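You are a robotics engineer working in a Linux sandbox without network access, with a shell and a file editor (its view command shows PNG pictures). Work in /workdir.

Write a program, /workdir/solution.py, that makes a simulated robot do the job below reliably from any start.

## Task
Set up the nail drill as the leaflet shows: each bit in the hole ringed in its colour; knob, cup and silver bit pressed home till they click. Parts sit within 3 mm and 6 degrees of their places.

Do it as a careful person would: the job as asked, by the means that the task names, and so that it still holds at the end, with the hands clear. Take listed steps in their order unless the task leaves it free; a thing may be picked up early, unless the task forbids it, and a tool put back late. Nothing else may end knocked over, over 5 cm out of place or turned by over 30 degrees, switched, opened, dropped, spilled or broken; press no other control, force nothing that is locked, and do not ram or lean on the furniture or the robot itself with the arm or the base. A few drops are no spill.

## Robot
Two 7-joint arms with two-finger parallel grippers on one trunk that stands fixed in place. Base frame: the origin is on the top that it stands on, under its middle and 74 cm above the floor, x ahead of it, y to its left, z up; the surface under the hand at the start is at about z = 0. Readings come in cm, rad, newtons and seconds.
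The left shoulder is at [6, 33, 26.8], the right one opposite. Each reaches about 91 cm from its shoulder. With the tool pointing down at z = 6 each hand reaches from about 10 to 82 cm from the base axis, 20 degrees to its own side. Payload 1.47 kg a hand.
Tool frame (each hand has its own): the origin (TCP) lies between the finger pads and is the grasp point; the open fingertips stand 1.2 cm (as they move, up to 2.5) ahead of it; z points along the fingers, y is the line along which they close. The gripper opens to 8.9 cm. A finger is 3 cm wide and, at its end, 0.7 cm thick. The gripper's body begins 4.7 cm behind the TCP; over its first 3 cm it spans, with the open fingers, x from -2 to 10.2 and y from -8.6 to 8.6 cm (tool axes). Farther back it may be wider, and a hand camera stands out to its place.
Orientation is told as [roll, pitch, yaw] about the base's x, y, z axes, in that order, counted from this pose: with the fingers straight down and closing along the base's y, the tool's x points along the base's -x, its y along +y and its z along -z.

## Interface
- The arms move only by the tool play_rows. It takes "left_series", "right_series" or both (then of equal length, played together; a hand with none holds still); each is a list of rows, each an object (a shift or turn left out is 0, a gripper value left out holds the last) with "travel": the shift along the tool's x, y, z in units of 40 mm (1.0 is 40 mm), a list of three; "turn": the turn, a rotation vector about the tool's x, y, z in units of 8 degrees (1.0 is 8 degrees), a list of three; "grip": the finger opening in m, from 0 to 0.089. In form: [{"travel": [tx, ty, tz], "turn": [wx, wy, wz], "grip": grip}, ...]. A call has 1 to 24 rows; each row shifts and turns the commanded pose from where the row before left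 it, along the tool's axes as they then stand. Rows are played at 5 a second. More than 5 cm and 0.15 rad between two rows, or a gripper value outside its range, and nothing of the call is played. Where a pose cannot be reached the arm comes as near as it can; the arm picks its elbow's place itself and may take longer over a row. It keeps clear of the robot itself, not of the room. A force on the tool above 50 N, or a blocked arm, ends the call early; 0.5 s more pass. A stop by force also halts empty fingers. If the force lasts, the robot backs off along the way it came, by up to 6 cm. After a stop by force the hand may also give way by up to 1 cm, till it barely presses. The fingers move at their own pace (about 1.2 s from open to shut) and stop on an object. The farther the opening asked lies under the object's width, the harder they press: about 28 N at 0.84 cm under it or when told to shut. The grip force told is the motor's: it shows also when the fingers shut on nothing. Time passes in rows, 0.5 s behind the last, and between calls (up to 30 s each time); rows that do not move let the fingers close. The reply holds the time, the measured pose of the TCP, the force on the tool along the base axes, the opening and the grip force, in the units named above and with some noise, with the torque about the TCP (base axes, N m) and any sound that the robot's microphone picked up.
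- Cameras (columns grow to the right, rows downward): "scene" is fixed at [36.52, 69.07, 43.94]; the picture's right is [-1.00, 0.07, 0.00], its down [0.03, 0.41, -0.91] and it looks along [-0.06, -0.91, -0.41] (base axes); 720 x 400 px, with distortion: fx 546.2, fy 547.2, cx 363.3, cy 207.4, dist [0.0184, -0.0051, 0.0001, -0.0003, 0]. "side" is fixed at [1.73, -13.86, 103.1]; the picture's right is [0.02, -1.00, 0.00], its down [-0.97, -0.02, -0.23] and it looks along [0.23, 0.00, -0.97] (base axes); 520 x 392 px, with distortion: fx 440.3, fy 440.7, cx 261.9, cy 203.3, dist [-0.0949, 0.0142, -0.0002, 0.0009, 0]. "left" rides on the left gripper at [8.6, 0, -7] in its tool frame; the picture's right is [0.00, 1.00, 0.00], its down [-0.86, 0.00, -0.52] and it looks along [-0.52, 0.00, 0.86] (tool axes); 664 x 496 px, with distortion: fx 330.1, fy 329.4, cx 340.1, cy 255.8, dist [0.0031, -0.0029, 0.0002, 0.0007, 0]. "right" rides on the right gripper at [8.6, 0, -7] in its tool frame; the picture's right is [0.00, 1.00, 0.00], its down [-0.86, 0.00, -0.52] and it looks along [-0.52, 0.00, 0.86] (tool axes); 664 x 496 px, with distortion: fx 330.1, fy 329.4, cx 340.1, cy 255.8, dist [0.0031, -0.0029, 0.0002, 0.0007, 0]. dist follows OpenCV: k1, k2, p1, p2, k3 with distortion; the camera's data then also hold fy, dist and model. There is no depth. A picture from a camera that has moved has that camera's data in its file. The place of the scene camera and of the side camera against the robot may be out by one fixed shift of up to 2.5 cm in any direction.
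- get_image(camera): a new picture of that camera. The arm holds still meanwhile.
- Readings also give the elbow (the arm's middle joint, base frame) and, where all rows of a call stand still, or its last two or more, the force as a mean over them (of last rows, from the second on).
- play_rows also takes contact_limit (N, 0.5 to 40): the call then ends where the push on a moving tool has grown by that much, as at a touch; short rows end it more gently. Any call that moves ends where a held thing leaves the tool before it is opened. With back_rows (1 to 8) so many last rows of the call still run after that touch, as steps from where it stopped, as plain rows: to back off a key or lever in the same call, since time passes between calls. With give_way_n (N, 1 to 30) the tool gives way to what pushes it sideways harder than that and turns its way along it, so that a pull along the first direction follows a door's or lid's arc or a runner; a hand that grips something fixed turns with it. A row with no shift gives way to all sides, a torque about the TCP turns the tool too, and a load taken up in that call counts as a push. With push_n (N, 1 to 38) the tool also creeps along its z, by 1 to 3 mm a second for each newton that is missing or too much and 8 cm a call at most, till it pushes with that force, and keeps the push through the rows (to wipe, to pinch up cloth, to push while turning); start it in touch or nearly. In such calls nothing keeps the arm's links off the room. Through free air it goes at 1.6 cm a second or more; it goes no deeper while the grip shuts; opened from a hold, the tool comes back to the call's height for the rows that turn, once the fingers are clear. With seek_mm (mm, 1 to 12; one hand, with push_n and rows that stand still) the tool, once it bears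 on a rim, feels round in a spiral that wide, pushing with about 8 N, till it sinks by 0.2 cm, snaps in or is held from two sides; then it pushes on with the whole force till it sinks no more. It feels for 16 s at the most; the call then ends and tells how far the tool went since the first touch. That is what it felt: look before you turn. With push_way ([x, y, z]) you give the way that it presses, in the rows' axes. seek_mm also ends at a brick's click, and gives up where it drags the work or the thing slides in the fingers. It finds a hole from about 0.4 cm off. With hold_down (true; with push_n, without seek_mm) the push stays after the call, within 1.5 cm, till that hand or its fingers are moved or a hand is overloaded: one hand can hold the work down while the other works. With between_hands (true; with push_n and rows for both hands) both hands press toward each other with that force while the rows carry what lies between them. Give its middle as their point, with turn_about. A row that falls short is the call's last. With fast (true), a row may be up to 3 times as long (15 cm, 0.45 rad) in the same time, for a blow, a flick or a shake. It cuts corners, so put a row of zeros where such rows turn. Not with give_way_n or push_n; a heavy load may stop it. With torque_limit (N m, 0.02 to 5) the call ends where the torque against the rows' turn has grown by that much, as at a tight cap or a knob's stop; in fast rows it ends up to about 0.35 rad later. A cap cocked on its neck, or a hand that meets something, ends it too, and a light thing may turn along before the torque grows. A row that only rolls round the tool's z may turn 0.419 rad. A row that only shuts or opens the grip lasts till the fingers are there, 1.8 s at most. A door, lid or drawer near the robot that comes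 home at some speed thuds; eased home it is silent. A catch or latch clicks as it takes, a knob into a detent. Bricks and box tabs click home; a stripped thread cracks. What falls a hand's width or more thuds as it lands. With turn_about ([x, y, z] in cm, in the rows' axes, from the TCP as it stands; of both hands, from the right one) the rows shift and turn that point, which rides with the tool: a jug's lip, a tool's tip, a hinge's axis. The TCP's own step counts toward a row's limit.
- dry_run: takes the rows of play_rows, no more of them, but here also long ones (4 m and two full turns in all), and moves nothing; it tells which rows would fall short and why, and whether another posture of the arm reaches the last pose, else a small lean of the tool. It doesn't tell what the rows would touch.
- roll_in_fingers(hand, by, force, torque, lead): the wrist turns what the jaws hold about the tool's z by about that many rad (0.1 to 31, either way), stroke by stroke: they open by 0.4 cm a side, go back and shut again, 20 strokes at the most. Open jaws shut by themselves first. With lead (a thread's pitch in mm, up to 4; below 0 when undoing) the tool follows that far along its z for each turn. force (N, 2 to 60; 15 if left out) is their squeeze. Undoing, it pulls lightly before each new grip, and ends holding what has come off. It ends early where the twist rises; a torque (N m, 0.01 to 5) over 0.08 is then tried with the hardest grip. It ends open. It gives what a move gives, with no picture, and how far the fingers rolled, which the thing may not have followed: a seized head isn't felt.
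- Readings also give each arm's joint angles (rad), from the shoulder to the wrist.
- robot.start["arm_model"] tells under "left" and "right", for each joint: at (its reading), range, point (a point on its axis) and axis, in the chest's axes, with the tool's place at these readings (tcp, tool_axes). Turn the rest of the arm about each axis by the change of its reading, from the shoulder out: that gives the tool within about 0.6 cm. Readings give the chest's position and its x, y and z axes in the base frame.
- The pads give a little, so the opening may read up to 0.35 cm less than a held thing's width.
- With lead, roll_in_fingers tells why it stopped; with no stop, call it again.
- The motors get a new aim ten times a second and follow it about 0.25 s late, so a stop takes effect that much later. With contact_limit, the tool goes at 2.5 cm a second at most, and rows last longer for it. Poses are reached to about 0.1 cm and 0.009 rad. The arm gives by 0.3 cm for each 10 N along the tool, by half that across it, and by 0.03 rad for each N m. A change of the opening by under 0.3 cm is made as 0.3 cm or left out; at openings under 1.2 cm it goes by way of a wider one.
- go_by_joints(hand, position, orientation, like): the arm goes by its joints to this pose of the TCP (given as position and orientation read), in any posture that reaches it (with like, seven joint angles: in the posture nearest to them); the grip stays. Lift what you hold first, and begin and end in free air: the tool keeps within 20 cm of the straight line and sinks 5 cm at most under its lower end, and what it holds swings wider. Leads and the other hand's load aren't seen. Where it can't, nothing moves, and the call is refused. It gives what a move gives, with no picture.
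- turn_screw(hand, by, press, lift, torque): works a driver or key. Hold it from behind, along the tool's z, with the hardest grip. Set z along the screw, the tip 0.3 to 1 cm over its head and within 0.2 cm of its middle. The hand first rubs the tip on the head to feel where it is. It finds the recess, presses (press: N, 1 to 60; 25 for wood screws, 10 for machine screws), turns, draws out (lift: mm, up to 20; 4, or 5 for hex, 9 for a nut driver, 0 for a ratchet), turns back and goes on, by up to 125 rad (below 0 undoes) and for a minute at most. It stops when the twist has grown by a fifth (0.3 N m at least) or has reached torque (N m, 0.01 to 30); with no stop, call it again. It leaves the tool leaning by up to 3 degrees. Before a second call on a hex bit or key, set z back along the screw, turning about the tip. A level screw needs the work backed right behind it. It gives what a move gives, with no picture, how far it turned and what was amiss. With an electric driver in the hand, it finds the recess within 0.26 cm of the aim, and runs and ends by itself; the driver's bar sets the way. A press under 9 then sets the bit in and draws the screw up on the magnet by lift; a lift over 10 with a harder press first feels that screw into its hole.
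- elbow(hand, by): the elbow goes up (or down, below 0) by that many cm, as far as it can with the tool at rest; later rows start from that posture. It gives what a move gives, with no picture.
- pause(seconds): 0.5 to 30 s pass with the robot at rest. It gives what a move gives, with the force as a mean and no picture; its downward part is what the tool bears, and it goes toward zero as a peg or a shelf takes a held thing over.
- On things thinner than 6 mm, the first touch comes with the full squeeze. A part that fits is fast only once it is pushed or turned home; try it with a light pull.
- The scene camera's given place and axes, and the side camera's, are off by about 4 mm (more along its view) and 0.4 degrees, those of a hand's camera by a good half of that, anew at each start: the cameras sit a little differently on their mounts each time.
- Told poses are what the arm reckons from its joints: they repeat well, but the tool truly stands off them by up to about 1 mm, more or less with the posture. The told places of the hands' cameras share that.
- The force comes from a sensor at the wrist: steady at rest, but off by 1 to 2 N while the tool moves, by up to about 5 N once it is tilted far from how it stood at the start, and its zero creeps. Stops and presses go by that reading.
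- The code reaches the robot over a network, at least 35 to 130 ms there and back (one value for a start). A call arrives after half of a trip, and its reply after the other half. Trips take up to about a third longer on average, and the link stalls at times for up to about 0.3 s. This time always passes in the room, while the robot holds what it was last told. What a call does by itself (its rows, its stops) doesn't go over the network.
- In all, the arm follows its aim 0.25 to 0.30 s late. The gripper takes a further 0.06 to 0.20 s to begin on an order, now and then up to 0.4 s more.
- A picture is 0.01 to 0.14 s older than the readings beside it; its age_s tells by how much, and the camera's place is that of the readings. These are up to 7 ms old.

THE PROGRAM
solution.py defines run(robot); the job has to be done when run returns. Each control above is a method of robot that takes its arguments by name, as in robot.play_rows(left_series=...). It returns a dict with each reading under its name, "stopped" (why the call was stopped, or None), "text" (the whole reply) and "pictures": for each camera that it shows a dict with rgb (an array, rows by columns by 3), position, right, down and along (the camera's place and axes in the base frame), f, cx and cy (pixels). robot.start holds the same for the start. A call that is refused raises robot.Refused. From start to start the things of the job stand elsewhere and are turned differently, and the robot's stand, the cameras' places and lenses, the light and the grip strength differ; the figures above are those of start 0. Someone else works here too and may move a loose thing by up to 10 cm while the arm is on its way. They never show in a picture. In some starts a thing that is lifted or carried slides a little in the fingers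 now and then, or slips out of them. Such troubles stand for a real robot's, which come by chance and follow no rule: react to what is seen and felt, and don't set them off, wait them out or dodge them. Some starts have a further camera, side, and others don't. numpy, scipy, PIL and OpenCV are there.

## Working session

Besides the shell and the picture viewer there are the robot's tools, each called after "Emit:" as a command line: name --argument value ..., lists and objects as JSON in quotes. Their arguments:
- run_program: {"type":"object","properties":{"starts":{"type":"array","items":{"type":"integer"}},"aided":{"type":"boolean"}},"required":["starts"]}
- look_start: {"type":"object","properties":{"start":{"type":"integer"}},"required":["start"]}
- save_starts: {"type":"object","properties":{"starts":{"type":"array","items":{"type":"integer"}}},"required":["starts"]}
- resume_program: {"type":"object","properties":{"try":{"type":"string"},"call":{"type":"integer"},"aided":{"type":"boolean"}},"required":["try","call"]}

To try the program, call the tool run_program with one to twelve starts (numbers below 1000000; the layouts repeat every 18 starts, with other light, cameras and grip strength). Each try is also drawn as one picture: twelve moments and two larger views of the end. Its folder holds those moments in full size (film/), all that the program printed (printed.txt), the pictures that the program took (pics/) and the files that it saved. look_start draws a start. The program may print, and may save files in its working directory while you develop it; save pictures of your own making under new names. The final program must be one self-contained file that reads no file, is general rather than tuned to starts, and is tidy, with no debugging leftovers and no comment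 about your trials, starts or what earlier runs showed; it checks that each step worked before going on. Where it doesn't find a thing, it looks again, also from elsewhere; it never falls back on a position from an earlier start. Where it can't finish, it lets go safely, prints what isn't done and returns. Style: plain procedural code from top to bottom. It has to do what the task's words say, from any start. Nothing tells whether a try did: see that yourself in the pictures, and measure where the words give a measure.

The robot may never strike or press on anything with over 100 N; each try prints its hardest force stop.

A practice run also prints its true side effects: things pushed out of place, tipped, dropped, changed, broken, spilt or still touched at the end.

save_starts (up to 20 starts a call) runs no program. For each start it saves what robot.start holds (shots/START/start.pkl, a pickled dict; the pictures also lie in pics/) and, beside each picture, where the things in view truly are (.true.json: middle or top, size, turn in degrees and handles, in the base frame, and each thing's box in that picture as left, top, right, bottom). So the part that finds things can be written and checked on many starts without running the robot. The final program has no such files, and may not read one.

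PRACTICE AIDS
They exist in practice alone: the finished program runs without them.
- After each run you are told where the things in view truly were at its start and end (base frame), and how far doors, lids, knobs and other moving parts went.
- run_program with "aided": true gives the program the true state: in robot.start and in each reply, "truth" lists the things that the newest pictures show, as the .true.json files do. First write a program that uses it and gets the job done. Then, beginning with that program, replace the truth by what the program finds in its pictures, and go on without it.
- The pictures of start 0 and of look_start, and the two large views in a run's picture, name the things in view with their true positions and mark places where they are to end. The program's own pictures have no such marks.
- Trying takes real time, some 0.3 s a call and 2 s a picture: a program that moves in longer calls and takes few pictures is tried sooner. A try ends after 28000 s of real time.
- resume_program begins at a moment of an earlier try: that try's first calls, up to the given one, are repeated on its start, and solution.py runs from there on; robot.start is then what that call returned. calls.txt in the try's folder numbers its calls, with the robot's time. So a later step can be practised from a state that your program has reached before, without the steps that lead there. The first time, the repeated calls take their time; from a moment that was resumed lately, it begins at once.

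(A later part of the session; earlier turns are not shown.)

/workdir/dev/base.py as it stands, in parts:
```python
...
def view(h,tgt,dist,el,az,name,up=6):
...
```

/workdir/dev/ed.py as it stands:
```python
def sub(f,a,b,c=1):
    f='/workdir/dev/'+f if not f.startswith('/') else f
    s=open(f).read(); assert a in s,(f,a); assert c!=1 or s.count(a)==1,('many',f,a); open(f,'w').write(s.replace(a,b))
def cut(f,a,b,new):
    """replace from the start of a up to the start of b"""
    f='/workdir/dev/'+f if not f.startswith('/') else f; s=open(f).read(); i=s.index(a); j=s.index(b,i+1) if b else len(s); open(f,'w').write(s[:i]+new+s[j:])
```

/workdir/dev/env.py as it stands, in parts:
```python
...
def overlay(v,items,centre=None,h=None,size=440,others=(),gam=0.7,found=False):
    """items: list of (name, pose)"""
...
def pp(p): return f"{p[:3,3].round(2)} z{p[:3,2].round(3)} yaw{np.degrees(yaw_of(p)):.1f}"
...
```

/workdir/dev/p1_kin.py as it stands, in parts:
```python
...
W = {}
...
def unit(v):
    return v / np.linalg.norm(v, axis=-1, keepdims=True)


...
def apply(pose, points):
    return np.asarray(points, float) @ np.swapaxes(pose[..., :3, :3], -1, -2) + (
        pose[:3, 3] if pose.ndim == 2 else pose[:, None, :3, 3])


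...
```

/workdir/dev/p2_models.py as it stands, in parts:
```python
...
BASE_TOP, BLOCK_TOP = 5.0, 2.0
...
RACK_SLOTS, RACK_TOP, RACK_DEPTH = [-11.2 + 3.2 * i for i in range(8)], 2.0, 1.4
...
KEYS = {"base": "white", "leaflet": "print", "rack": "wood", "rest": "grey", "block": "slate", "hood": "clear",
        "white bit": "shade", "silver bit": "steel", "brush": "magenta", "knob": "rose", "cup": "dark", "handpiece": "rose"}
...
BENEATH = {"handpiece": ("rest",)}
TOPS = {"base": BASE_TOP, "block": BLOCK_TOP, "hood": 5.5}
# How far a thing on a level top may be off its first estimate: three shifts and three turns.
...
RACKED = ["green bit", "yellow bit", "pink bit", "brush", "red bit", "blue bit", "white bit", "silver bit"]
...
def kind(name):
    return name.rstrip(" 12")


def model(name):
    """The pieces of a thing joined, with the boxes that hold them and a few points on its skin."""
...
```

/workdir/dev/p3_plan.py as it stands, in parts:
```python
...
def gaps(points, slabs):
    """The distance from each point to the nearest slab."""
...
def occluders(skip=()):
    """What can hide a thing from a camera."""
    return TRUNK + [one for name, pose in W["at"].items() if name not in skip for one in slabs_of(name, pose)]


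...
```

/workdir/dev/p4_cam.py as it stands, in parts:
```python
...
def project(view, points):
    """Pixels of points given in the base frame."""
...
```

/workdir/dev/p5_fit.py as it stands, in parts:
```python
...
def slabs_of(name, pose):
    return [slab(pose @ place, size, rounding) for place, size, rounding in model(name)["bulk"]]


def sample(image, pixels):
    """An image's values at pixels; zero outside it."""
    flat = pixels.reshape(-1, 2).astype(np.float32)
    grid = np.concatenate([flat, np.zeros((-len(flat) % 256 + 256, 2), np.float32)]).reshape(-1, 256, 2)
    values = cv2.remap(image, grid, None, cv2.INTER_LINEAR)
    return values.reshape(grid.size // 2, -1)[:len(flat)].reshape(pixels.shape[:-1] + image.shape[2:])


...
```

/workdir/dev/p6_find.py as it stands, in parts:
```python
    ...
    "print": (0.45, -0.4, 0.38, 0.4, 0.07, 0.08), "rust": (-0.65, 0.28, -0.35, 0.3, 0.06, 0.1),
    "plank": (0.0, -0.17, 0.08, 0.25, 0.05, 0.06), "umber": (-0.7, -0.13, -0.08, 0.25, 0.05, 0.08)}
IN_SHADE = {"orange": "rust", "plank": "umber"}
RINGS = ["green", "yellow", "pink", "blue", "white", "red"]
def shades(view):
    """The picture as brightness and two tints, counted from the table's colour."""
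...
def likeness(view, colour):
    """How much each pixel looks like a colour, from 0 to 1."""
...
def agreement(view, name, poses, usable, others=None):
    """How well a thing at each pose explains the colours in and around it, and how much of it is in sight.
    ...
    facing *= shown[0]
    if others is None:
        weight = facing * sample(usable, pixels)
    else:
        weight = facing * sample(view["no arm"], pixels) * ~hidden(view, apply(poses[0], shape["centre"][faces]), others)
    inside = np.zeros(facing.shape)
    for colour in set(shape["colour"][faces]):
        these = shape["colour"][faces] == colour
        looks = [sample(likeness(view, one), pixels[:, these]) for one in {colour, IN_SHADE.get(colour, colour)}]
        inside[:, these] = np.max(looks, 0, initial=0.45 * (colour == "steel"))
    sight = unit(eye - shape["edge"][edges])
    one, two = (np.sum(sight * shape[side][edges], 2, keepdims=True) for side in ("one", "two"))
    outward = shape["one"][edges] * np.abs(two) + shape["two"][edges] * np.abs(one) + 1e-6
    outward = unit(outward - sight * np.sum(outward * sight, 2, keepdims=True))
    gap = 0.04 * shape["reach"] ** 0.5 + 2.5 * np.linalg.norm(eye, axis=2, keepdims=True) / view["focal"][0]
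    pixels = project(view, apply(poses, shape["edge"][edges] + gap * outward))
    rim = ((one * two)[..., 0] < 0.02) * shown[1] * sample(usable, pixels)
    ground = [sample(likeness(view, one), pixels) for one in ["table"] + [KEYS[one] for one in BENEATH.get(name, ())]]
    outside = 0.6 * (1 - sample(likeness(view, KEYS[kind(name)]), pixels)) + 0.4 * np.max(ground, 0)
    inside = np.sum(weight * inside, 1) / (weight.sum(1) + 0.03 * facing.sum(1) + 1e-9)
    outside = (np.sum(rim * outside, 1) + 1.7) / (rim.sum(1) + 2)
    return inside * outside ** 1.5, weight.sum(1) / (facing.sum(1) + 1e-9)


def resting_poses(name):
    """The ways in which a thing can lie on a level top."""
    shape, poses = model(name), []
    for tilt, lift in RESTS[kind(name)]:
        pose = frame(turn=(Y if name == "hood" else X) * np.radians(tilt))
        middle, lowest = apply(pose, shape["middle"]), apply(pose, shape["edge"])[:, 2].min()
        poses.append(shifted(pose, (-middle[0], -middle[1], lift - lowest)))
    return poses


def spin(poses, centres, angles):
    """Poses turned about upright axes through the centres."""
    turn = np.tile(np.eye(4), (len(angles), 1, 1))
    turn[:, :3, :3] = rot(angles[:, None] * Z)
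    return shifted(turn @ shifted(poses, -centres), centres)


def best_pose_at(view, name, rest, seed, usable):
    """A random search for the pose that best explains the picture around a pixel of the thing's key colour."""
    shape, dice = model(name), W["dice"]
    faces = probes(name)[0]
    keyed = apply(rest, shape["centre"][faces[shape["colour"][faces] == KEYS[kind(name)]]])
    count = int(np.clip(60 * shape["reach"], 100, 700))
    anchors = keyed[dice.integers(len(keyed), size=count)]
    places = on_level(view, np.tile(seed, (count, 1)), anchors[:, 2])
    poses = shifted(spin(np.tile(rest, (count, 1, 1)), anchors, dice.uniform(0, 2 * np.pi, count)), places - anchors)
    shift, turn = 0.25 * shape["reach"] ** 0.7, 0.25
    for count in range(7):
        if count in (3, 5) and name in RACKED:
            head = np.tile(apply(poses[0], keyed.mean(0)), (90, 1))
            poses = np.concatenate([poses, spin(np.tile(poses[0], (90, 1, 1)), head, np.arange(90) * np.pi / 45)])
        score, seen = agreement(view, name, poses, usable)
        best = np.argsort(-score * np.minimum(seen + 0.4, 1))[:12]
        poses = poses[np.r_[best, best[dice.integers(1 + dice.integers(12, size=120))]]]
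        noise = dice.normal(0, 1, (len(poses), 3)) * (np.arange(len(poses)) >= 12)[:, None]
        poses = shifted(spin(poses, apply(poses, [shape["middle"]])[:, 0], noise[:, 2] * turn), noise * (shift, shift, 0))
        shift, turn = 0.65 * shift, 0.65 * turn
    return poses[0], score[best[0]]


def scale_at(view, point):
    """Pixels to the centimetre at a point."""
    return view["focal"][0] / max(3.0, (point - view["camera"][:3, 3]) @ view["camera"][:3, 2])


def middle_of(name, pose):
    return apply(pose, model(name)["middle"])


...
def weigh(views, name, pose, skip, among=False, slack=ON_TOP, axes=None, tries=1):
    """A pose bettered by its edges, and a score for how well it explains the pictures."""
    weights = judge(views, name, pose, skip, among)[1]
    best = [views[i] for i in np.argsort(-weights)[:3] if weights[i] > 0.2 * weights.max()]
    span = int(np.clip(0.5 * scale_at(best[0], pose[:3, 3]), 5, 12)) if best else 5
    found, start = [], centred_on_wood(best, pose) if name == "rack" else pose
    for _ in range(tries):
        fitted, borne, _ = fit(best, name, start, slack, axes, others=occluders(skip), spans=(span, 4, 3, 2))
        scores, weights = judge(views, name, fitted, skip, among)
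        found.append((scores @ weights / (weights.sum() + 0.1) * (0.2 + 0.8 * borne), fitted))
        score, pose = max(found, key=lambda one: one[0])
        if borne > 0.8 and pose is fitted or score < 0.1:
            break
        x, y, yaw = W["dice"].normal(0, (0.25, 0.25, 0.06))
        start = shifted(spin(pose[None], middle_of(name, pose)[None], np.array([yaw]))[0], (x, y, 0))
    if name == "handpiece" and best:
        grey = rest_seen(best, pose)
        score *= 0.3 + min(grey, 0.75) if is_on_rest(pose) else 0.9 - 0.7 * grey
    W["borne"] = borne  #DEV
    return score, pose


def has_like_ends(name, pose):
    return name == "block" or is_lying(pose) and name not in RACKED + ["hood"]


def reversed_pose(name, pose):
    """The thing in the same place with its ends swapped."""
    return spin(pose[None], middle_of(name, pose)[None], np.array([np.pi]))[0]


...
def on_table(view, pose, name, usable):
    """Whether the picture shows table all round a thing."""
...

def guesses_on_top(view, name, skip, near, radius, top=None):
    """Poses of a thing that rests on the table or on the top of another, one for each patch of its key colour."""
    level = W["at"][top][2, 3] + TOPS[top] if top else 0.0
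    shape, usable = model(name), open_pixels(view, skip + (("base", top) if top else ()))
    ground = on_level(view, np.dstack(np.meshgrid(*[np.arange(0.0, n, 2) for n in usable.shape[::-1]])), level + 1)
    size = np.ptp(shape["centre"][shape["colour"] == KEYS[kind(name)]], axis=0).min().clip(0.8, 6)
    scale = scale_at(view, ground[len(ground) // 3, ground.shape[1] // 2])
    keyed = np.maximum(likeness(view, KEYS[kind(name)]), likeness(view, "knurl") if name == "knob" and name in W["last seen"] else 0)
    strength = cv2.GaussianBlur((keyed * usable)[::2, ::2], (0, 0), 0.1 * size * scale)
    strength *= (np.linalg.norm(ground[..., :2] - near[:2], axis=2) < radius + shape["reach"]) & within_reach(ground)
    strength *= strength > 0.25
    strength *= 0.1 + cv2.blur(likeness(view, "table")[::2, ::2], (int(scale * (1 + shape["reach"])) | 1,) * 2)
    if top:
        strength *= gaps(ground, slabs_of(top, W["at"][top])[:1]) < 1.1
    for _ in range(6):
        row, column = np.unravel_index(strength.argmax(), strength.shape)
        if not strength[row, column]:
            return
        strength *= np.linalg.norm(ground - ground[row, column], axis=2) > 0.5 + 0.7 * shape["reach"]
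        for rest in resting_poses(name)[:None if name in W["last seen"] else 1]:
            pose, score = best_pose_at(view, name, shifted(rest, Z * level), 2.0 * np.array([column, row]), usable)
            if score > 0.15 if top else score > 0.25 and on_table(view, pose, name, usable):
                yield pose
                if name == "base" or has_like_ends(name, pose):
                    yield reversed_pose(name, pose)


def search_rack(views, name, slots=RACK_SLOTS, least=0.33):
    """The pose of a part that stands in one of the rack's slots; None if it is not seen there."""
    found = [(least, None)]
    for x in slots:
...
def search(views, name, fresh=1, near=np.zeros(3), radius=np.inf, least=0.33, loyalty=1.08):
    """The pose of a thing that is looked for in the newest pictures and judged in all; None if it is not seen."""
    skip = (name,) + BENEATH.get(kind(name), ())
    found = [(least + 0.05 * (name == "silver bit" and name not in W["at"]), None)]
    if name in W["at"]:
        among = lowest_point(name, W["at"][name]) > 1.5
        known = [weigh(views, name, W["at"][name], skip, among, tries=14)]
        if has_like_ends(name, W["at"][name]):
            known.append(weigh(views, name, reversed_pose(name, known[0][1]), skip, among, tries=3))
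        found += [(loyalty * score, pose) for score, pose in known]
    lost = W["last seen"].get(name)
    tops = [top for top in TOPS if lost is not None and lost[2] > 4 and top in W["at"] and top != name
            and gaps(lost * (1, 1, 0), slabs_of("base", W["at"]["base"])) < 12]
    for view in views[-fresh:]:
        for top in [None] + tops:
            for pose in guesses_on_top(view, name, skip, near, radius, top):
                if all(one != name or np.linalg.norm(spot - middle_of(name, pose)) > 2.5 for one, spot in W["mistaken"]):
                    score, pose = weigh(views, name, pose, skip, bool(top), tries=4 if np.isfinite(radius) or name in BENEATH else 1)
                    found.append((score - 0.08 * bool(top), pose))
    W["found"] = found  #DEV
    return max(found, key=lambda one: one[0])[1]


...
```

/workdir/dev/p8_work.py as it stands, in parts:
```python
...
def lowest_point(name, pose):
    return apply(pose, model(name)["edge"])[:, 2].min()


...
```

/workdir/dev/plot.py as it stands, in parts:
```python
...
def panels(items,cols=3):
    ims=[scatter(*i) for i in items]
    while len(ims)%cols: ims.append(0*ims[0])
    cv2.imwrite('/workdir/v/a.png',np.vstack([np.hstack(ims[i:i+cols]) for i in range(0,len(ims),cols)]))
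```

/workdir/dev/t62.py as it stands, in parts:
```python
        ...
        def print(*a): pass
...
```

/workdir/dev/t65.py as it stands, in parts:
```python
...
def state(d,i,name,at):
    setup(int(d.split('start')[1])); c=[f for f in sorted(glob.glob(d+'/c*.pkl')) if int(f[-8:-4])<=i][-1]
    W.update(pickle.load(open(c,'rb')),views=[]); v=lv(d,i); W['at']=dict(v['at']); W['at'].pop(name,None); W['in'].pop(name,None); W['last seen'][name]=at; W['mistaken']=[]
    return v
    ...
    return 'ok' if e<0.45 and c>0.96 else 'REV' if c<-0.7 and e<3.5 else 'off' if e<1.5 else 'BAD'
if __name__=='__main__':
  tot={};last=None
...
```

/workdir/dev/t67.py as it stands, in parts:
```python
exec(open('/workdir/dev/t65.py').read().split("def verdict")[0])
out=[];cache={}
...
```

```bash
cd /workdir; cat > dev/t68.py <<'E'
exec(open('/workdir/dev/t65.py').read().split("if __name__")[0])
ims=[]
for a in sys.argv[1:]:
    r,j=a.split(':')
    d,i,name,at,T,c,tilt=next(x for x in D if x[0].endswith('start'+r) and x[1]==int(j))
    v=state(d,i,name,at); search([v],name); F=sorted(W['found'][1:],key=lambda f:-f[0])
    print(a,name,'true',pp(T),'lost',at)
    for s,p in F[:3]: print('   ',round(s,2),pp(p))
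    u=project(v,middle_of(name,T)); h=max(40,scale_at(v,T[:3,3])*model(name)['reach']*2.2)
    im=overlay(v,[(name,F[0][1])] if F else [],u,h,330); cv2.putText(im,a+' '+name,(4,14),0,0.5,(0,0,255),1); ims.append(im)
while len(ims)%4: ims.append(0*ims[0])
cv2.imwrite('/workdir/v/a.png',np.vstack([np.hstack(ims[i:i+4]) for i in range(0,len(ims),4)]))
E
python3 dev/t68.py 36:180 39:270 40:47 40:243 42:91 42:696 45:170 45:349 45:447 45:784 45:1052 39:356
```

```text
36:180 yellow bit true [34.7   1.31  0.5 ] z[ 0.682 -0.731  0.   ] yaw43.0 lost [36.65 -0.5  13.93]
    0.48 [39.46 -3.64  0.21] z[-0.713  0.694  0.105] yaw-134.2
39:270 pink bit true [35.43 37.55  0.58] z[-0.292  0.956 -0.035] yaw-163.0 lost [35.07 39.04 12.99]
    0.34 [32.29 43.32  0.15] z[ 0.598 -0.794  0.105] yaw37.0
    0.19 [37.84 34.1   5.11] z[-0.432  0.896  0.105] yaw-154.2
40:47 block true [32.5 -9.   4.8] z[0. 0. 1.] yaw-90.0 lost [32.39 -8.91 12.22]
    0.21 [ 28.18 -18.42   5.02] z[0. 0. 1.] yaw-90.4
    0.18 [ 35.13 -18.     5.02] z[0. 0. 1.] yaw87.0
    0.16 [30.95 -3.62  5.02] z[0. 0. 1.] yaw3.0
40:243 pink bit true [ 34.27 -10.39   6.98] z[-0.961  0.275 -0.035] yaw-106.0 lost [ 33.94 -11.07  11.99]
    0.3 [28.31 -7.79  6.63] z[ 0.857 -0.504  0.105] yaw59.6
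    0.19 [ 37.67 -11.62   6.63] z[-0.977  0.184  0.105] yaw-100.7
    0.18 [ 29.98 -14.28   6.63] z[0.309 0.945 0.105] yaw161.9
42:91 red bit true [ 24.97 -10.96   5.6 ] z[0.99  0.139 0.   ] yaw98.0 lost [ 30.68 -10.34  10.45]
    0.4 [ 28.97 -13.59   5.07] z[-0.232  0.96   0.156] yaw-166.4
    0.26 [26.98 -7.6   5.5 ] z[ 0.412 -0.911  0.   ] yaw24.3
    0.22 [ 27.2  -11.88   6.52] z[0.974 0.166 0.156] yaw99.7
42:696 brush true [24.06 -0.88  0.6 ] z[0.819 0.574 0.   ] yaw125.0 lost [23.44 -1.36 10.09]
    0.46 [28.04  1.81  0.61] z[-0.817 -0.577  0.   ] yaw-54.8
    0.45 [28.04  1.81  0.61] z[-0.817 -0.577  0.   ] yaw-54.7
45:170 green bit true [41.02 14.05  0.5 ] z[ 0.035 -0.999  0.   ] yaw2.0 lost [37.17 10.32  8.21]
    0.44 [40.62  7.06  0.2 ] z[0.152 0.983 0.105] yaw171.2
45:349 pink bit true [31.33  5.55  0.58] z[ 0.035 -0.999 -0.035] yaw2.0 lost [36.81 -0.44 12.84]
    0.32 [32.69 -1.    0.15] z[-0.372  0.922  0.105] yaw-158.0
45:447 white bit true [34.86 10.62  0.15] z[-0.39  -0.918  0.07 ] yaw-23.0 lost [36.23  6.71 10.46]
    0.31 [33.76  3.86  0.14] z[-0.037  0.994  0.105] yaw-177.9
    0.25 [22.74 -9.93  5.1 ] z[0.921 0.376 0.105] yaw112.2
    0.25 [41.08 14.84  0.13] z[ 0.015 -0.994  0.105] yaw0.9
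45:784 orange sleeve 2 true [ 35.7  -15.7    5.05] z[0. 0. 1.] yaw-93.0 lost [ 35.79 -15.67  11.46]
    0.42 [ 34.9  -30.67   0.65] z[0.653 0.758 0.   ] yaw139.3
    0.39 [ 35.13 -29.1    0.65] z[ 0.485 -0.875  0.   ] yaw29.0
    0.39 [ 35.5  -29.97   1.88] z[ 0. -0. -1.] yaw67.2
45:1052 handpiece true [ 33.5  -21.01   6.2 ] z[-0.999  0.035  0.   ] yaw-92.0 lost [ 32.84 -21.01  14.79]
    0.33 [ 33.53 -20.81   6.1 ] z[-1.     0.022  0.   ] yaw-91.2
    0.33 [ 33.53 -20.81   6.1 ] z[-1.     0.021  0.   ] yaw-91.2
    0.32 [ 33.46 -21.25   6.69] z[-1.     0.027  0.   ] yaw-91.6
39:356 orange sleeve 1 true [44.   21.1   1.95] z[ 0.  0. -1.] yaw113.0 lost [37.72 21.01 10.61]
    0.26 [43.97 21.1   1.88] z[ 0. -0. -1.] yaw34.2
    0.26 [43.97 21.1   1.88] z[ 0. -0. -1.] yaw31.2
    0.2 [43.67 21.76  0.65] z[ 0.485 -0.875  0.   ] yaw29.0
```

View /workdir/v/a.png

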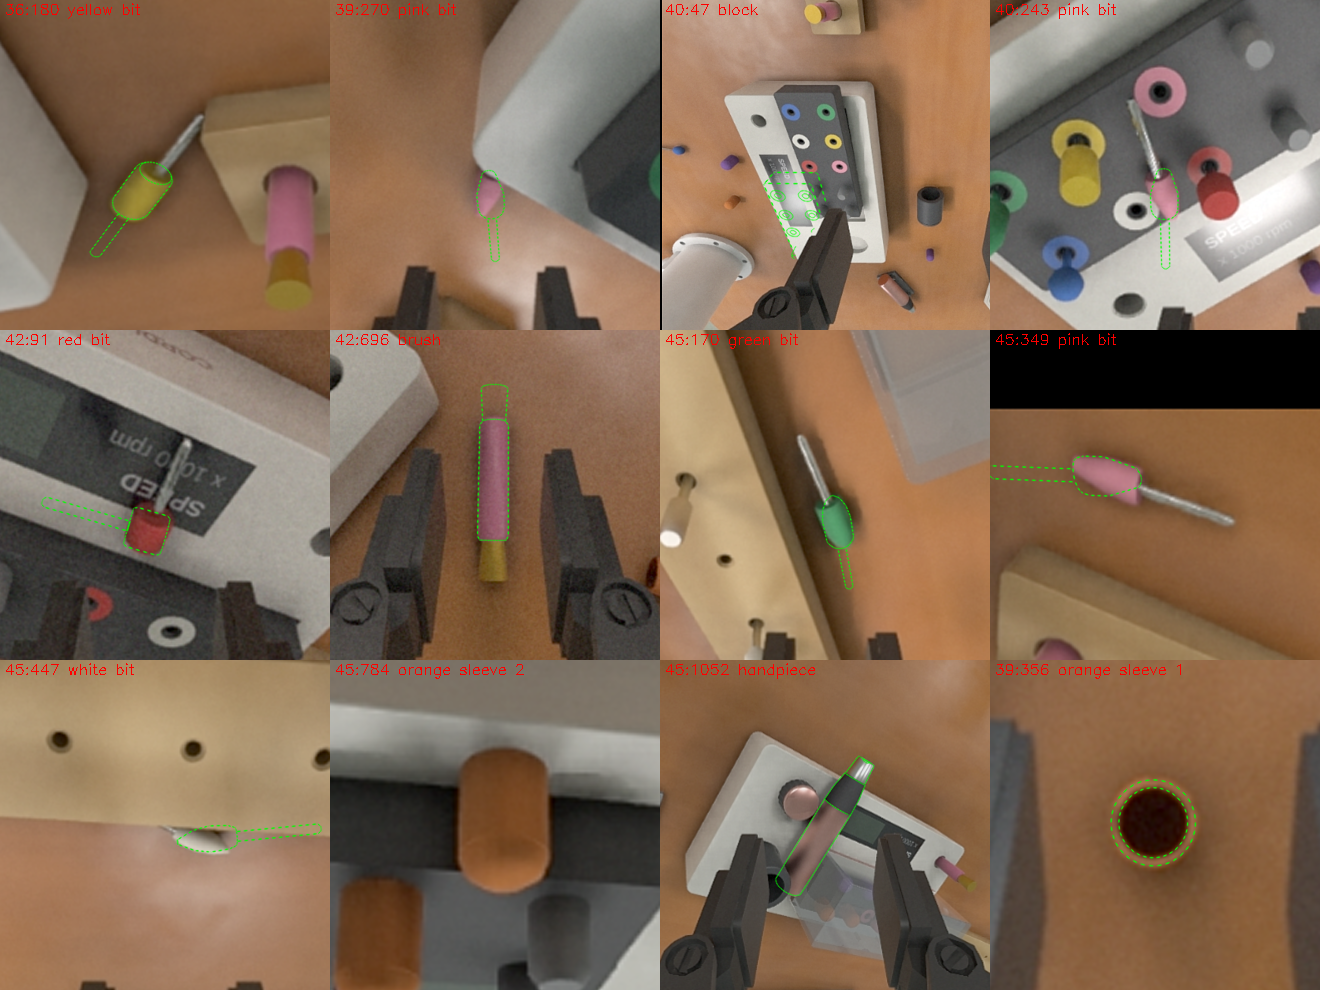

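```bash
cd /workdir; cat dev/p4_cam.py | sed -n 1,60p; cat > dev/t69.py <<'E'
exec(open('/workdir/dev/t65.py').read().split("if __name__")[0])
_b=best_pose_at
def best_pose_at(view,name,rest,seed,usable):
    p,s=_b(view,name,rest,seed,usable)
    if abs(lowest_point(name,rest)-lowest_point(name,T))<1: print('   seed',seed,'off',np.linalg.norm(seed-u).round(),round(s,2),pp(p),'truth',np.round(agreement(view,name,T[None],usable),2).ravel())
    return p,s
for a in sys.argv[1:]:
    r,j=a.split(':')
    d,i,name,at,T,c,tilt=next(x for x in D if x[0].endswith('start'+r) and x[1]==int(j))
    v=state(d,i,name,at); u=project(v,middle_of(name,T)); print(a,name,pp(T),u.round(),list(v['at']))
    search([v],name)
E
python3 dev/t69.py 40:47 40:243 45:784 | cut -c1-200
```

```text
# ---------------------------------------------------------------- pictures

def told_camera(picture):
    axes = np.column_stack([picture["right"], picture["down"], picture["along"]])
    return frame(picture["position"], Rotation.from_matrix(axes).as_matrix())


def finger_mask(view, grow):
    """The pixels that the fingers of the camera's own hand cover."""
    mask = np.zeros(view["rgb"].shape[:2], np.uint8)
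    shape = model("finger")
    knuckle = [(x, y, z) for x in (-1.5, 1.5) for y, z in ((-4.1, 0.3), (-4.1, 1.7), (-7, 0.2), (-7, 4.4), (-5.6, 3.2))]
    for pose in finger_poses(view["width"]):
        for points in [shape["edge"][shape["edge owner"] == i] for i in range(3)] + [knuckle]:
            pixels = project(view, apply(view["tool"] @ pose, points))
            cv2.fillConvexPoly(mask, cv2.convexHull(np.round(pixels * 8).astype(np.int32)), 1, shift=3)
    mask[440:] = 1
    return cv2.dilate(mask, np.ones((2 * grow + 1, 2 * grow + 1), np.uint8)) > 0


def prepare(view):
    """Adds a smoothed picture of even brightness, and the pixels that are free of the fingers."""
    smooth = cv2.GaussianBlur(view["rgb"].astype(np.float32), (0, 0), 0.7)
    view["smooth"] = smooth * np.float32(150 / np.percentile(smooth[::4, ::4].max(2), 65))
    free = ~finger_mask(view, 3)
    free[:4], free[-4:], free[:, :4], free[:, -4:] = False, False, False, False
    view["free"] = free.astype(np.float32)
    return view


def look(hand):
    """A new picture of a hand's camera, with all that is needed to measure in it."""
    picture = W["robot"].get_image(camera=hand)["pictures"][hand]
    tool = told_camera(picture) @ inv(W["told mount"][hand])
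    other = other_hand(hand)
    return prepare({"hand": hand, "rgb": np.asarray(picture["rgb"]), "tool": tool, "camera": tool @ W["mount"][hand],
                    "focal": np.array([picture["f"], picture.get("fy", picture["f"])]),
                    "centre": np.array([picture["cx"], picture["cy"]]), "dist": picture.get("dist", np.zeros(5)),
                    "width": W["width"][hand], "q": dict(W["q"]),
                    "other hand": hand_slabs(W["tool"][other], W["width"][other])})


def project(view, points):
    """Pixels of points given in the base frame."""
    local = (points - view["camera"][:3, 3]) @ view["camera"][:3, :3]
    x, y = (np.clip(local[..., i] / np.maximum(local[..., 2], 0.01), -3, 3) for i in range(2))
    k1, k2, p1, p2 = view["dist"][:4]
    r2 = np.minimum(x * x + y * y, 2.5)
    gain = 1 + k1 * r2 + k2 * r2 * r2 + 2 * p1 * y + 2 * p2 * x
    return np.stack([x * gain + p2 * r2, y * gain + p1 * r2], -1) * view["focal"] + view["centre"]


def on_level(view, pixels, height):
    """Where the rays of pixels meet a level plane."""
    flat = (pixels - view["centre"]) / view["focal"]
    rays = np.concatenate([flat, np.ones(flat.shape[:-1] + (1,))], -1) @ view["camera"][:3, :3].T
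    eye = view["camera"][:3, 3]
    return eye + rays * ((height - eye[2]) / np.minimum(rays[..., 2], -0.05))[..., None]
40:47 block [32.5 -9.   4.8] z[0. 0. 1.] yaw-90.0 [215. 245.] ['base', 'leaflet', 'rack', 'handpiece', 'rest', 'hood', 'cup', 'knob', 'purple sleeve 1', 'purple sleeve 2', 'orange sleeve 1', 'orange s
   seed [196. 196.] off 53.0 0.45 [31.94 -3.41  5.02] z[0. 0. 1.] yaw5.6 truth [0.23 0.95]
   seed [242. 276.] off 41.0 0.42 [ 35.21 -17.83   5.02] z[0. 0. 1.] yaw86.8 truth [0.23 0.95]
   seed [150. 246.] off 65.0 0.45 [31.14 -3.64  5.02] z[0. 0. 1.] yaw3.4 truth [0.23 0.95]
   seed [180. 316.] off 79.0 0.37 [ 27.98 -18.56   5.02] z[0. 0. 1.] yaw-93.1 truth [0.23 0.95]
   seed [102. 172.] off 135.0 0.46 [31.89 -3.43  5.02] z[0. 0. 1.] yaw6.4 truth [0.23 0.95]
   seed [268. 158.] off 102.0 0.46 [31.89 -3.41  5.02] z[0. 0. 1.] yaw6.4 truth [0.23 0.95]
40:243 pink bit [ 34.27 -10.39   6.98] z[-0.961  0.275 -0.035] yaw-106.0 [278. 198.] ['base', 'leaflet', 'rack', 'handpiece', 'rest', 'hood', 'cup', 'knob', 'purple sleeve 1', 'purple sleeve 2', 'oran
   seed [286. 220.] off 23.0 0.45 [28.35 -7.83  6.63] z[ 0.862 -0.496  0.105] yaw60.1 truth [0.42 1.  ]
   seed [274. 140.] off 58.0 0.47 [ 37.74 -11.66   6.63] z[-0.975  0.196  0.105] yaw-101.4 truth [0.42 1.  ]
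   seed [324. 194.] off 46.0 0.42 [ 30.36 -14.43   6.63] z[0.229 0.968 0.105] yaw166.7 truth [0.42 1.  ]
45:784 orange sleeve 2 [ 35.7  -15.7    5.05] z[0. 0. 1.] yaw-93.0 [335. 224.] ['base', 'leaflet', 'rack', 'handpiece', 'rest', 'hood', 'cup', 'purple sleeve 2', 'brush', 'silver bit', 'knob', 'block'
```

```bash
cd /workdir; cat > dev/t70.py <<'E'
exec(open('/workdir/dev/t65.py').read().split("if __name__")[0])
ims=[]
for d,i,name,at,T,c,tilt in D:
    if 'sleeve' in name and tilt>30:
        v=state(d,i,name,at); u=project(v,np.array(c)); h=scale_at(v,np.array(c))*1.9
        im=overlay(v,[],u,h,200); S=shades(v); r=int(h*0.5); a=S[int(u[1])-r:int(u[1])+r,int(u[0])-r:int(u[0])+r].reshape(-1,3); k=np.argsort(a[:,0])[:len(a)//20]
        cv2.putText(im,f'{d[14:]}:{i} {a[k].mean(0).round(2)}',(2,12),0,0.36,(0,255,0),1); ims.append(im)
while len(ims)%7: ims.append(0*ims[0])
cv2.imwrite('/workdir/v/a.png',np.vstack([np.hstack(ims[i:i+7]) for i in range(0,len(ims),7)]))
E
python3 dev/t70.py
```

```text
(no output)
```

View /workdir/v/a.png

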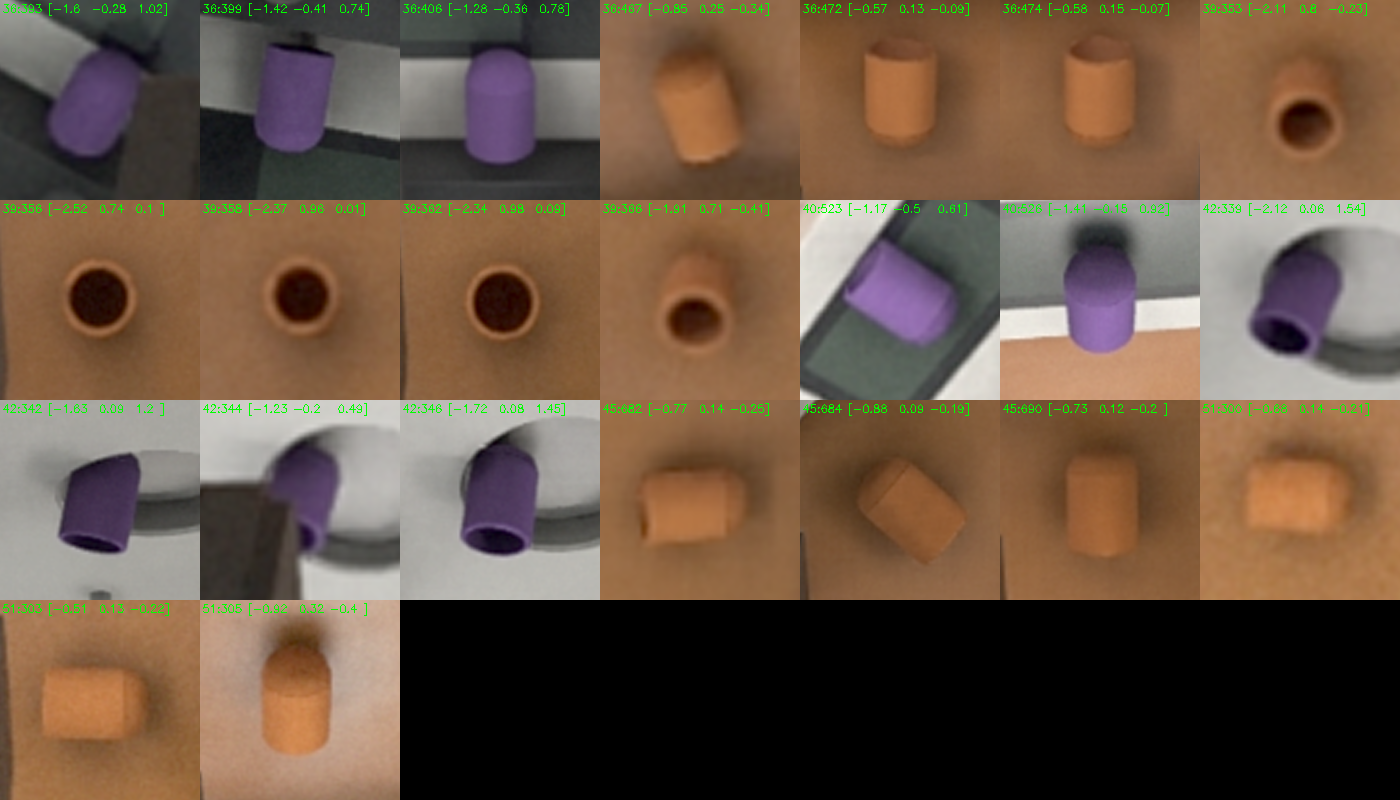

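```bash
cd /workdir; cat > /tmp/e.py <<'E'
exec(open('/workdir/dev/ed.py').read())
f='p6_find.py'
sub(f,'''"umber": (-0.7, -0.13, -0.08, 0.25, 0.05, 0.08)}
IN_SHADE = {"orange": "rust", "plank": "umber"}''','''"umber": (-0.7, -0.13, -0.08, 0.25, 0.05, 0.08),
    "hollow": (-2.1, 0.45, 0.7, 0.4, 0.45, 0.9)}
# The other colours that a face can show, as the light falls.
OTHER_LOOKS = {"orange": ["rust"], "plank": ["umber"], "hollow": ["orange", "rust", "purple"]}''')
sub(f,'for one in {colour, IN_SHADE.get(colour, colour)}]','for one in [colour] + OTHER_LOOKS.get(colour, [])]')
sub(f,'''    outside = 0.6 * (1 - sample(likeness(view, KEYS[kind(name)]), pixels)) + 0.4 * np.max(ground, 0)
''','''    unlike = 1 - sample(likeness(view, KEYS[kind(name)]), pixels)
    outside = 0.9 * unlike if is_on_top(name, poses[0]) else 0.6 * unlike + 0.4 * np.max(ground, 0)
''')
sub(f,'''def resting_poses(name):''','''def is_on_top(name, pose):
    """Whether a thing rests on another, well above the table."""
    return lowest_point(name, pose) > 1.5


def resting_poses(name):''')
sub(f,'among = lowest_point(name, W["at"][name]) > 1.5','among = is_on_top(name, W["at"][name])')
sub(f,'''    for count in range(7):
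        if count in (3, 5) and name in RACKED:
            head = np.tile(apply(poses[0], keyed.mean(0)), (90, 1))
            poses = np.concatenate([poses, spin(np.tile(poses[0], (90, 1, 1)), head, np.arange(90) * np.pi / 45)])
''','''    for count in range(7):
        if count in (3, 5) and name in RACKED:
            poses = np.concatenate([poses, round_the_head(name, poses[0])])
''')
sub(f,'''def best_pose_at(''','''def round_the_head(name, pose):
    """A lying bit or brush, turned all ways about its coloured part."""
    shape = model(name)
    head = apply(pose, Z * shape["centre"][shape["colour"] == KEYS[name], 2].mean())
    return spin(np.tile(pose, (90, 1, 1)), np.tile(head, (90, 1)), np.arange(90) * np.pi / 45)


def along_shank(view, name, pose, usable):
    """A lying bit, turned about its head to where a streak in the picture shows its shank."""
    poses = round_the_head(name, pose)
    line = apply(poses, np.outer(np.linspace(0.3, 2.2, 12), Z))
    aside = np.cross(poses[:, None, :3, 2], unit(line - view["camera"][:3, 3]))
    pixels = project(view, line + np.array([-0.36, -0.07, 0.07, 0.36])[:, None, None, None] * unit(aside))
    left, *middle, right = sample(view["smooth"], pixels)
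    streak = np.minimum(*(np.linalg.norm(middle - side, axis=3) for side in (left, right))).max(0)
    streak = np.minimum(streak, 40) * sample(usable, pixels).min(0)
    return poses[np.argmax(streak.mean(1) + np.percentile(streak, 30, axis=1))]


def best_pose_at(''')
sub(f,'''                yield pose
                if name == "base" or has_like_ends(name, pose):
                    yield reversed_pose(name, pose)
''','''                yield pose
                if name.endswith("bit"):
                    yield along_shank(view, name, pose, usable)
                elif name == "brush":
                    yield round_the_head(name, pose)[45]
                elif name == "base" or has_like_ends(name, pose):
                    yield reversed_pose(name, pose)
''')
sub(f,'if score > 0.15 if top else score > 0.25 and on_table(view, pose, name, usable):',
 'if score > 0.25 and (is_borne(name, pose, top) if top else on_table(view, pose, name, usable)):')
sub(f,'''def guesses_on_top(''','''def is_borne(name, pose, top):
    """Whether a thing's middle lies over the top of another."""
    return gaps(middle_of(name, pose) * (1, 1, 0) + middle_of(top, W["at"][top]) * Z, slabs_of(top, W["at"][top])[:1]) < 0.3


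def sinks_in(name, pose, skip):
    """How deep a thing at that pose would reach into others."""
    slabs = occluders(skip + ("leaflet", "hood", "rest") + tuple(part for part, holder in W["in"].items() if holder == name))
    return -gaps(apply(pose, model(name)["skin"]), slabs).min()


def guesses_on_top(''')
sub(f,'''    keyed = np.maximum(likeness(view, KEYS[kind(name)]), likeness(view, "knurl") if name == "knob" and name in W["last seen"] else 0)
''','''    colours = [KEYS[kind(name)]] + ["knurl"] * (name == "knob" and name in W["last seen"])
    keyed = np.max([likeness(view, one) for one in colours + OTHER_LOOKS.get(colours[0], []) * bool(top)], 0)
''')
sub(f,'''                    found.append((score - 0.08 * bool(top), pose))''','''                    found.append((score - 0.08 * bool(top) - 0.12 * (lost is not None and sinks_in(name, pose, skip) > 0.4), pose))''')
sub(f,'''    if name == "handpiece" and best:''','''    if name == "handpiece" and best and not is_on_top(name, pose):''')
sub('p2_models.py','TOPS = {"base": BASE_TOP, "block": BLOCK_TOP, "hood": 5.5}','TOPS = {"base": BASE_TOP, "block": BLOCK_TOP, "hood": 5.5, "rack": RACK_TOP}')
sub(f,'''    tops = [top for top in TOPS if lost is not None and lost[2] > 4 and top in W["at"] and top != name
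            and gaps(lost * (1, 1, 0), slabs_of("base", W["at"]["base"])) < 12]''','''    tops = [top for top in TOPS if lost is not None and top in W["at"] and top != name
            and lost[2] > W["at"][top][2, 3] + TOPS[top] - 1 and gaps(lost * (1, 1, 0), slabs_of(top, W["at"][top])) < 12]''')
E
python3 /tmp/e.py; grep -n IN_SHADE dev/p*.py; (python3 dev/t65.py 'start(36|39|40)' > /tmp/a.txt &  python3 dev/t65.py 'start(42|45|51)' > /tmp/b.txt; wait); cat /tmp/a.txt /tmp/b.txt | cut -c1-200
```

```text
36 yellow bit z0.5 t90: | 178 s16 ok 0.51/0.60 | 180 s16 ok 0.52/0.68 | 183 s14 ok 0.79/0.60 | 186 s16 ok 0.57/0.61 | 188 s16 ok 0.69/0.67
36 purple sleeve 1 z5.7 t90: | 393 s11 ok 0.60/0.68 | 399 s19 ok 0.65/0.73 | 406 s19 ok 0.66/0.74
36 orange sleeve 2 z0.7 t90: | 467 s10 off 0.64/0.52 | 472 s20 off 0.54/0.52 | 474 s20 off 0.65/0.59
36 hood z2.9 t90: | 645 s12 ok 0.53/0.61 | 647 s20 ok 0.62/0.70 | 650 s19 ok 0.71/0.73
36 knob z0.9 t0: | 735 s11 ok 0.76/0.71 | 739 s21 ok 0.62/0.58
39 red bit z0.6 t90: | 83 s5 REV 0.35/0.38 | 88 s11 ok 0.78/0.78 | 91 s21 ok 0.59/0.61
39 blue bit z0.4 t83: | 145 s8 ok 0.61/0.57 | 149 s10 ok 0.68/0.69 | 151 s19 ok 0.76/0.75
39 pink bit z0.5 t92: | 264 s9 none 0.28/0.18 | 266 s12 ok 0.67/0.62 | 268 s11 ok 0.73/0.68 | 270 s22 REV 0.34/0.46
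39 orange sleeve 1 z1.0 t180: | 353 s12 off 0.48/0.48 | 356 s19 ok 0.51/0.53 | 358 s13 ok 0.56/0.51 | 362 s20 ok 0.48/0.46 | 366 s11 ok 0.48/0.49
39 hood z2.8 t180: | 517 s13 ok 0.54/0.65 | 519 s20 BAD 0.39/0.64 | 522 s12 ok 0.85/0.84 | 525 s20 BAD 0.88/0.62 | 532 s19 ok 0.57/0.56
39 knob z1.4 t90: | 610 s11 none 0.24/0.34 | 612 s10 off 0.42/0.46 | 618 s11 ok 0.66/0.67 | 622 s21 none 0.31/0.32
39 brush z0.6 t90: | 663 s11 ok 0.77/0.77 | 665 s17 ok 0.55/0.56 | 667 s10 ok 0.39/0.40 | 669 s20 ok 0.51/0.50
39 handpiece z1.2 t90: | 756 s8 none 0.26/0.26 | 766 s6 ok 0.42/0.42 | 771 s23 none 0.31/0.55
40 block z6.5 t3: | 47 s13 none 0.17/0.58 | 49 s13 none 0.21/0.54 | 55 s9 none 0.23/0.45 | 61 s9 none 0.20/0.50 | 67 s14 none 0.15/0.62
40 pink bit z6.9 t92: | 241 s20 ok 0.56/0.62 | 243 s21 ok 0.56/0.65 | 244 s21 ok 0.54/0.63 | 246 s22 ok 0.55/0.65 | 247 s22 ok 0.57/0.65
40 purple sleeve 2 z5.7 t90: | 523 s13 ok 0.60/0.68 | 526 s22 ok 0.60/0.68
40 hood z2.8 t180: | 566 s12 ok 0.71/0.73 | 570 s20 BAD 0.37/0.52 | 574 s15 ok 0.46/0.58 | 578 s19 ok 0.41/0.50
 {'ok': 43, 'off': 5, 'REV': 2, 'none': 10, 'BAD': 3}

42 red bit z5.6 t90: | 86 s12 ok 0.54/0.61 | 91 s21 ok 0.50/0.63 | 93 s21 ok 0.53/0.61 | 95 s21 ok 0.54/0.62 | 97 s21 ok 0.54/0.61
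42 purple sleeve 1 z5.2 t167: | 339 s12 off 0.46/0.47 | 342 s23 none 0.29/0.33 | 344 s11 off 0.39/0.43 | 346 s21 off 0.48/0.65
42 purple sleeve 2 z6.0 t0: | 530 s9 ok 0.45/0.51 | 534 s22 ok 0.62/0.62 | 536 s22 ok 0.58/0.62 | 540 s20 ok 0.55/0.63 | 545 s20 ok 0.60/0.68
42 hood z2.8 t0: | 586 s12 ok 0.54/0.53 | 590 s20 ok 0.78/0.79
42 knob z5.9 t0: | 634 s12 none 0.29/0.31 | 636 s12 ok 0.53/0.52 | 640 s20 ok 0.56/0.64
42 brush z0.6 t90: | 688 s12 ok 0.47/0.47 | 693 s14 ok 0.73/0.73 | 696 s19 ok 0.47/0.47
45 red bit z7.0 t90: | 90 s15 ok 0.59/0.67 | 93 s20 ok 0.57/0.63
45 green bit z0.5 t90: | 163 s15 ok 0.66/0.64 | 165 s12 ok 0.72/0.72 | 168 s9 ok 0.62/0.63 | 170 s20 REV 0.44/0.57 | 172 s20 REV 0.53/0.52
45 pink bit z0.5 t92: | 347 s13 ok 0.59/0.56 | 349 s18 ok 0.63/0.65 | 354 s12 ok 0.77/0.74 | 356 s20 ok 0.66/0.66
45 white bit z0.3 t86: | 437 s13 off 0.41/0.40 | 439 s15 ok 0.62/0.61 | 447 s20 none 0.31/0.43 | 448 s20 none 0.31/0.41 | 449 s20 REV 0.34/0.41
45 orange sleeve 1 z0.7 t90: | 682 s11 off 0.70/0.57 | 684 s20 off 0.70/0.33 | 690 s20 off 0.57/0.36
45 orange sleeve 2 z6.0 t0: | 781 s14 ok 0.47/0.53 | 784 s22 BAD 0.39/0.52 | 787 s23 none 0.32/0.50
45 hood z3.9 t8: | 853 s14 none 0.33/0.55 | 855 s20 BAD 0.37/0.46
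45 cup z1.8 t90: | 996 s10 ok 0.81/0.81 | 998 s22 ok 0.72/0.71
45 handpiece z6.2 t90: | 1050 s10 ok 0.43/0.52 | 1052 s13 ok 0.59/0.67 | 1054 s11 off 0.41/0.62 | 1058 s9 off 0.35/0.61 | 1063 s12 none 0.16/0.45
51 orange sleeve 2 z0.7 t90: | 300 s11 ok 0.68/0.68 | 303 s19 ok 0.66/0.66 | 305 s20 off 0.77/0.72
51 hood z2.8 t0: | 376 s7 none 0.15/0.18 | 378 s11 ok 0.61/0.59 | 382 s20 ok 0.86/0.86 | 388 s20 ok 0.68/0.65 | 394 s20 ok 0.88/0.88
51 cup z1.8 t90: | 685 s11 ok 0.60/0.60 | 687 s20 ok 0.61/0.59
51 handpiece z1.2 t90: | 727 s10 ok 0.59/0.59 | 729 s20 ok 0.53/0.53 | 731 s20 ok 0.41/0.47 | 733 s20 ok 0.53/0.54 | 735 s20 ok 0.41/0.46
 {'ok': 45, 'off': 10, 'none': 8, 'REV': 3, 'BAD': 2}
```

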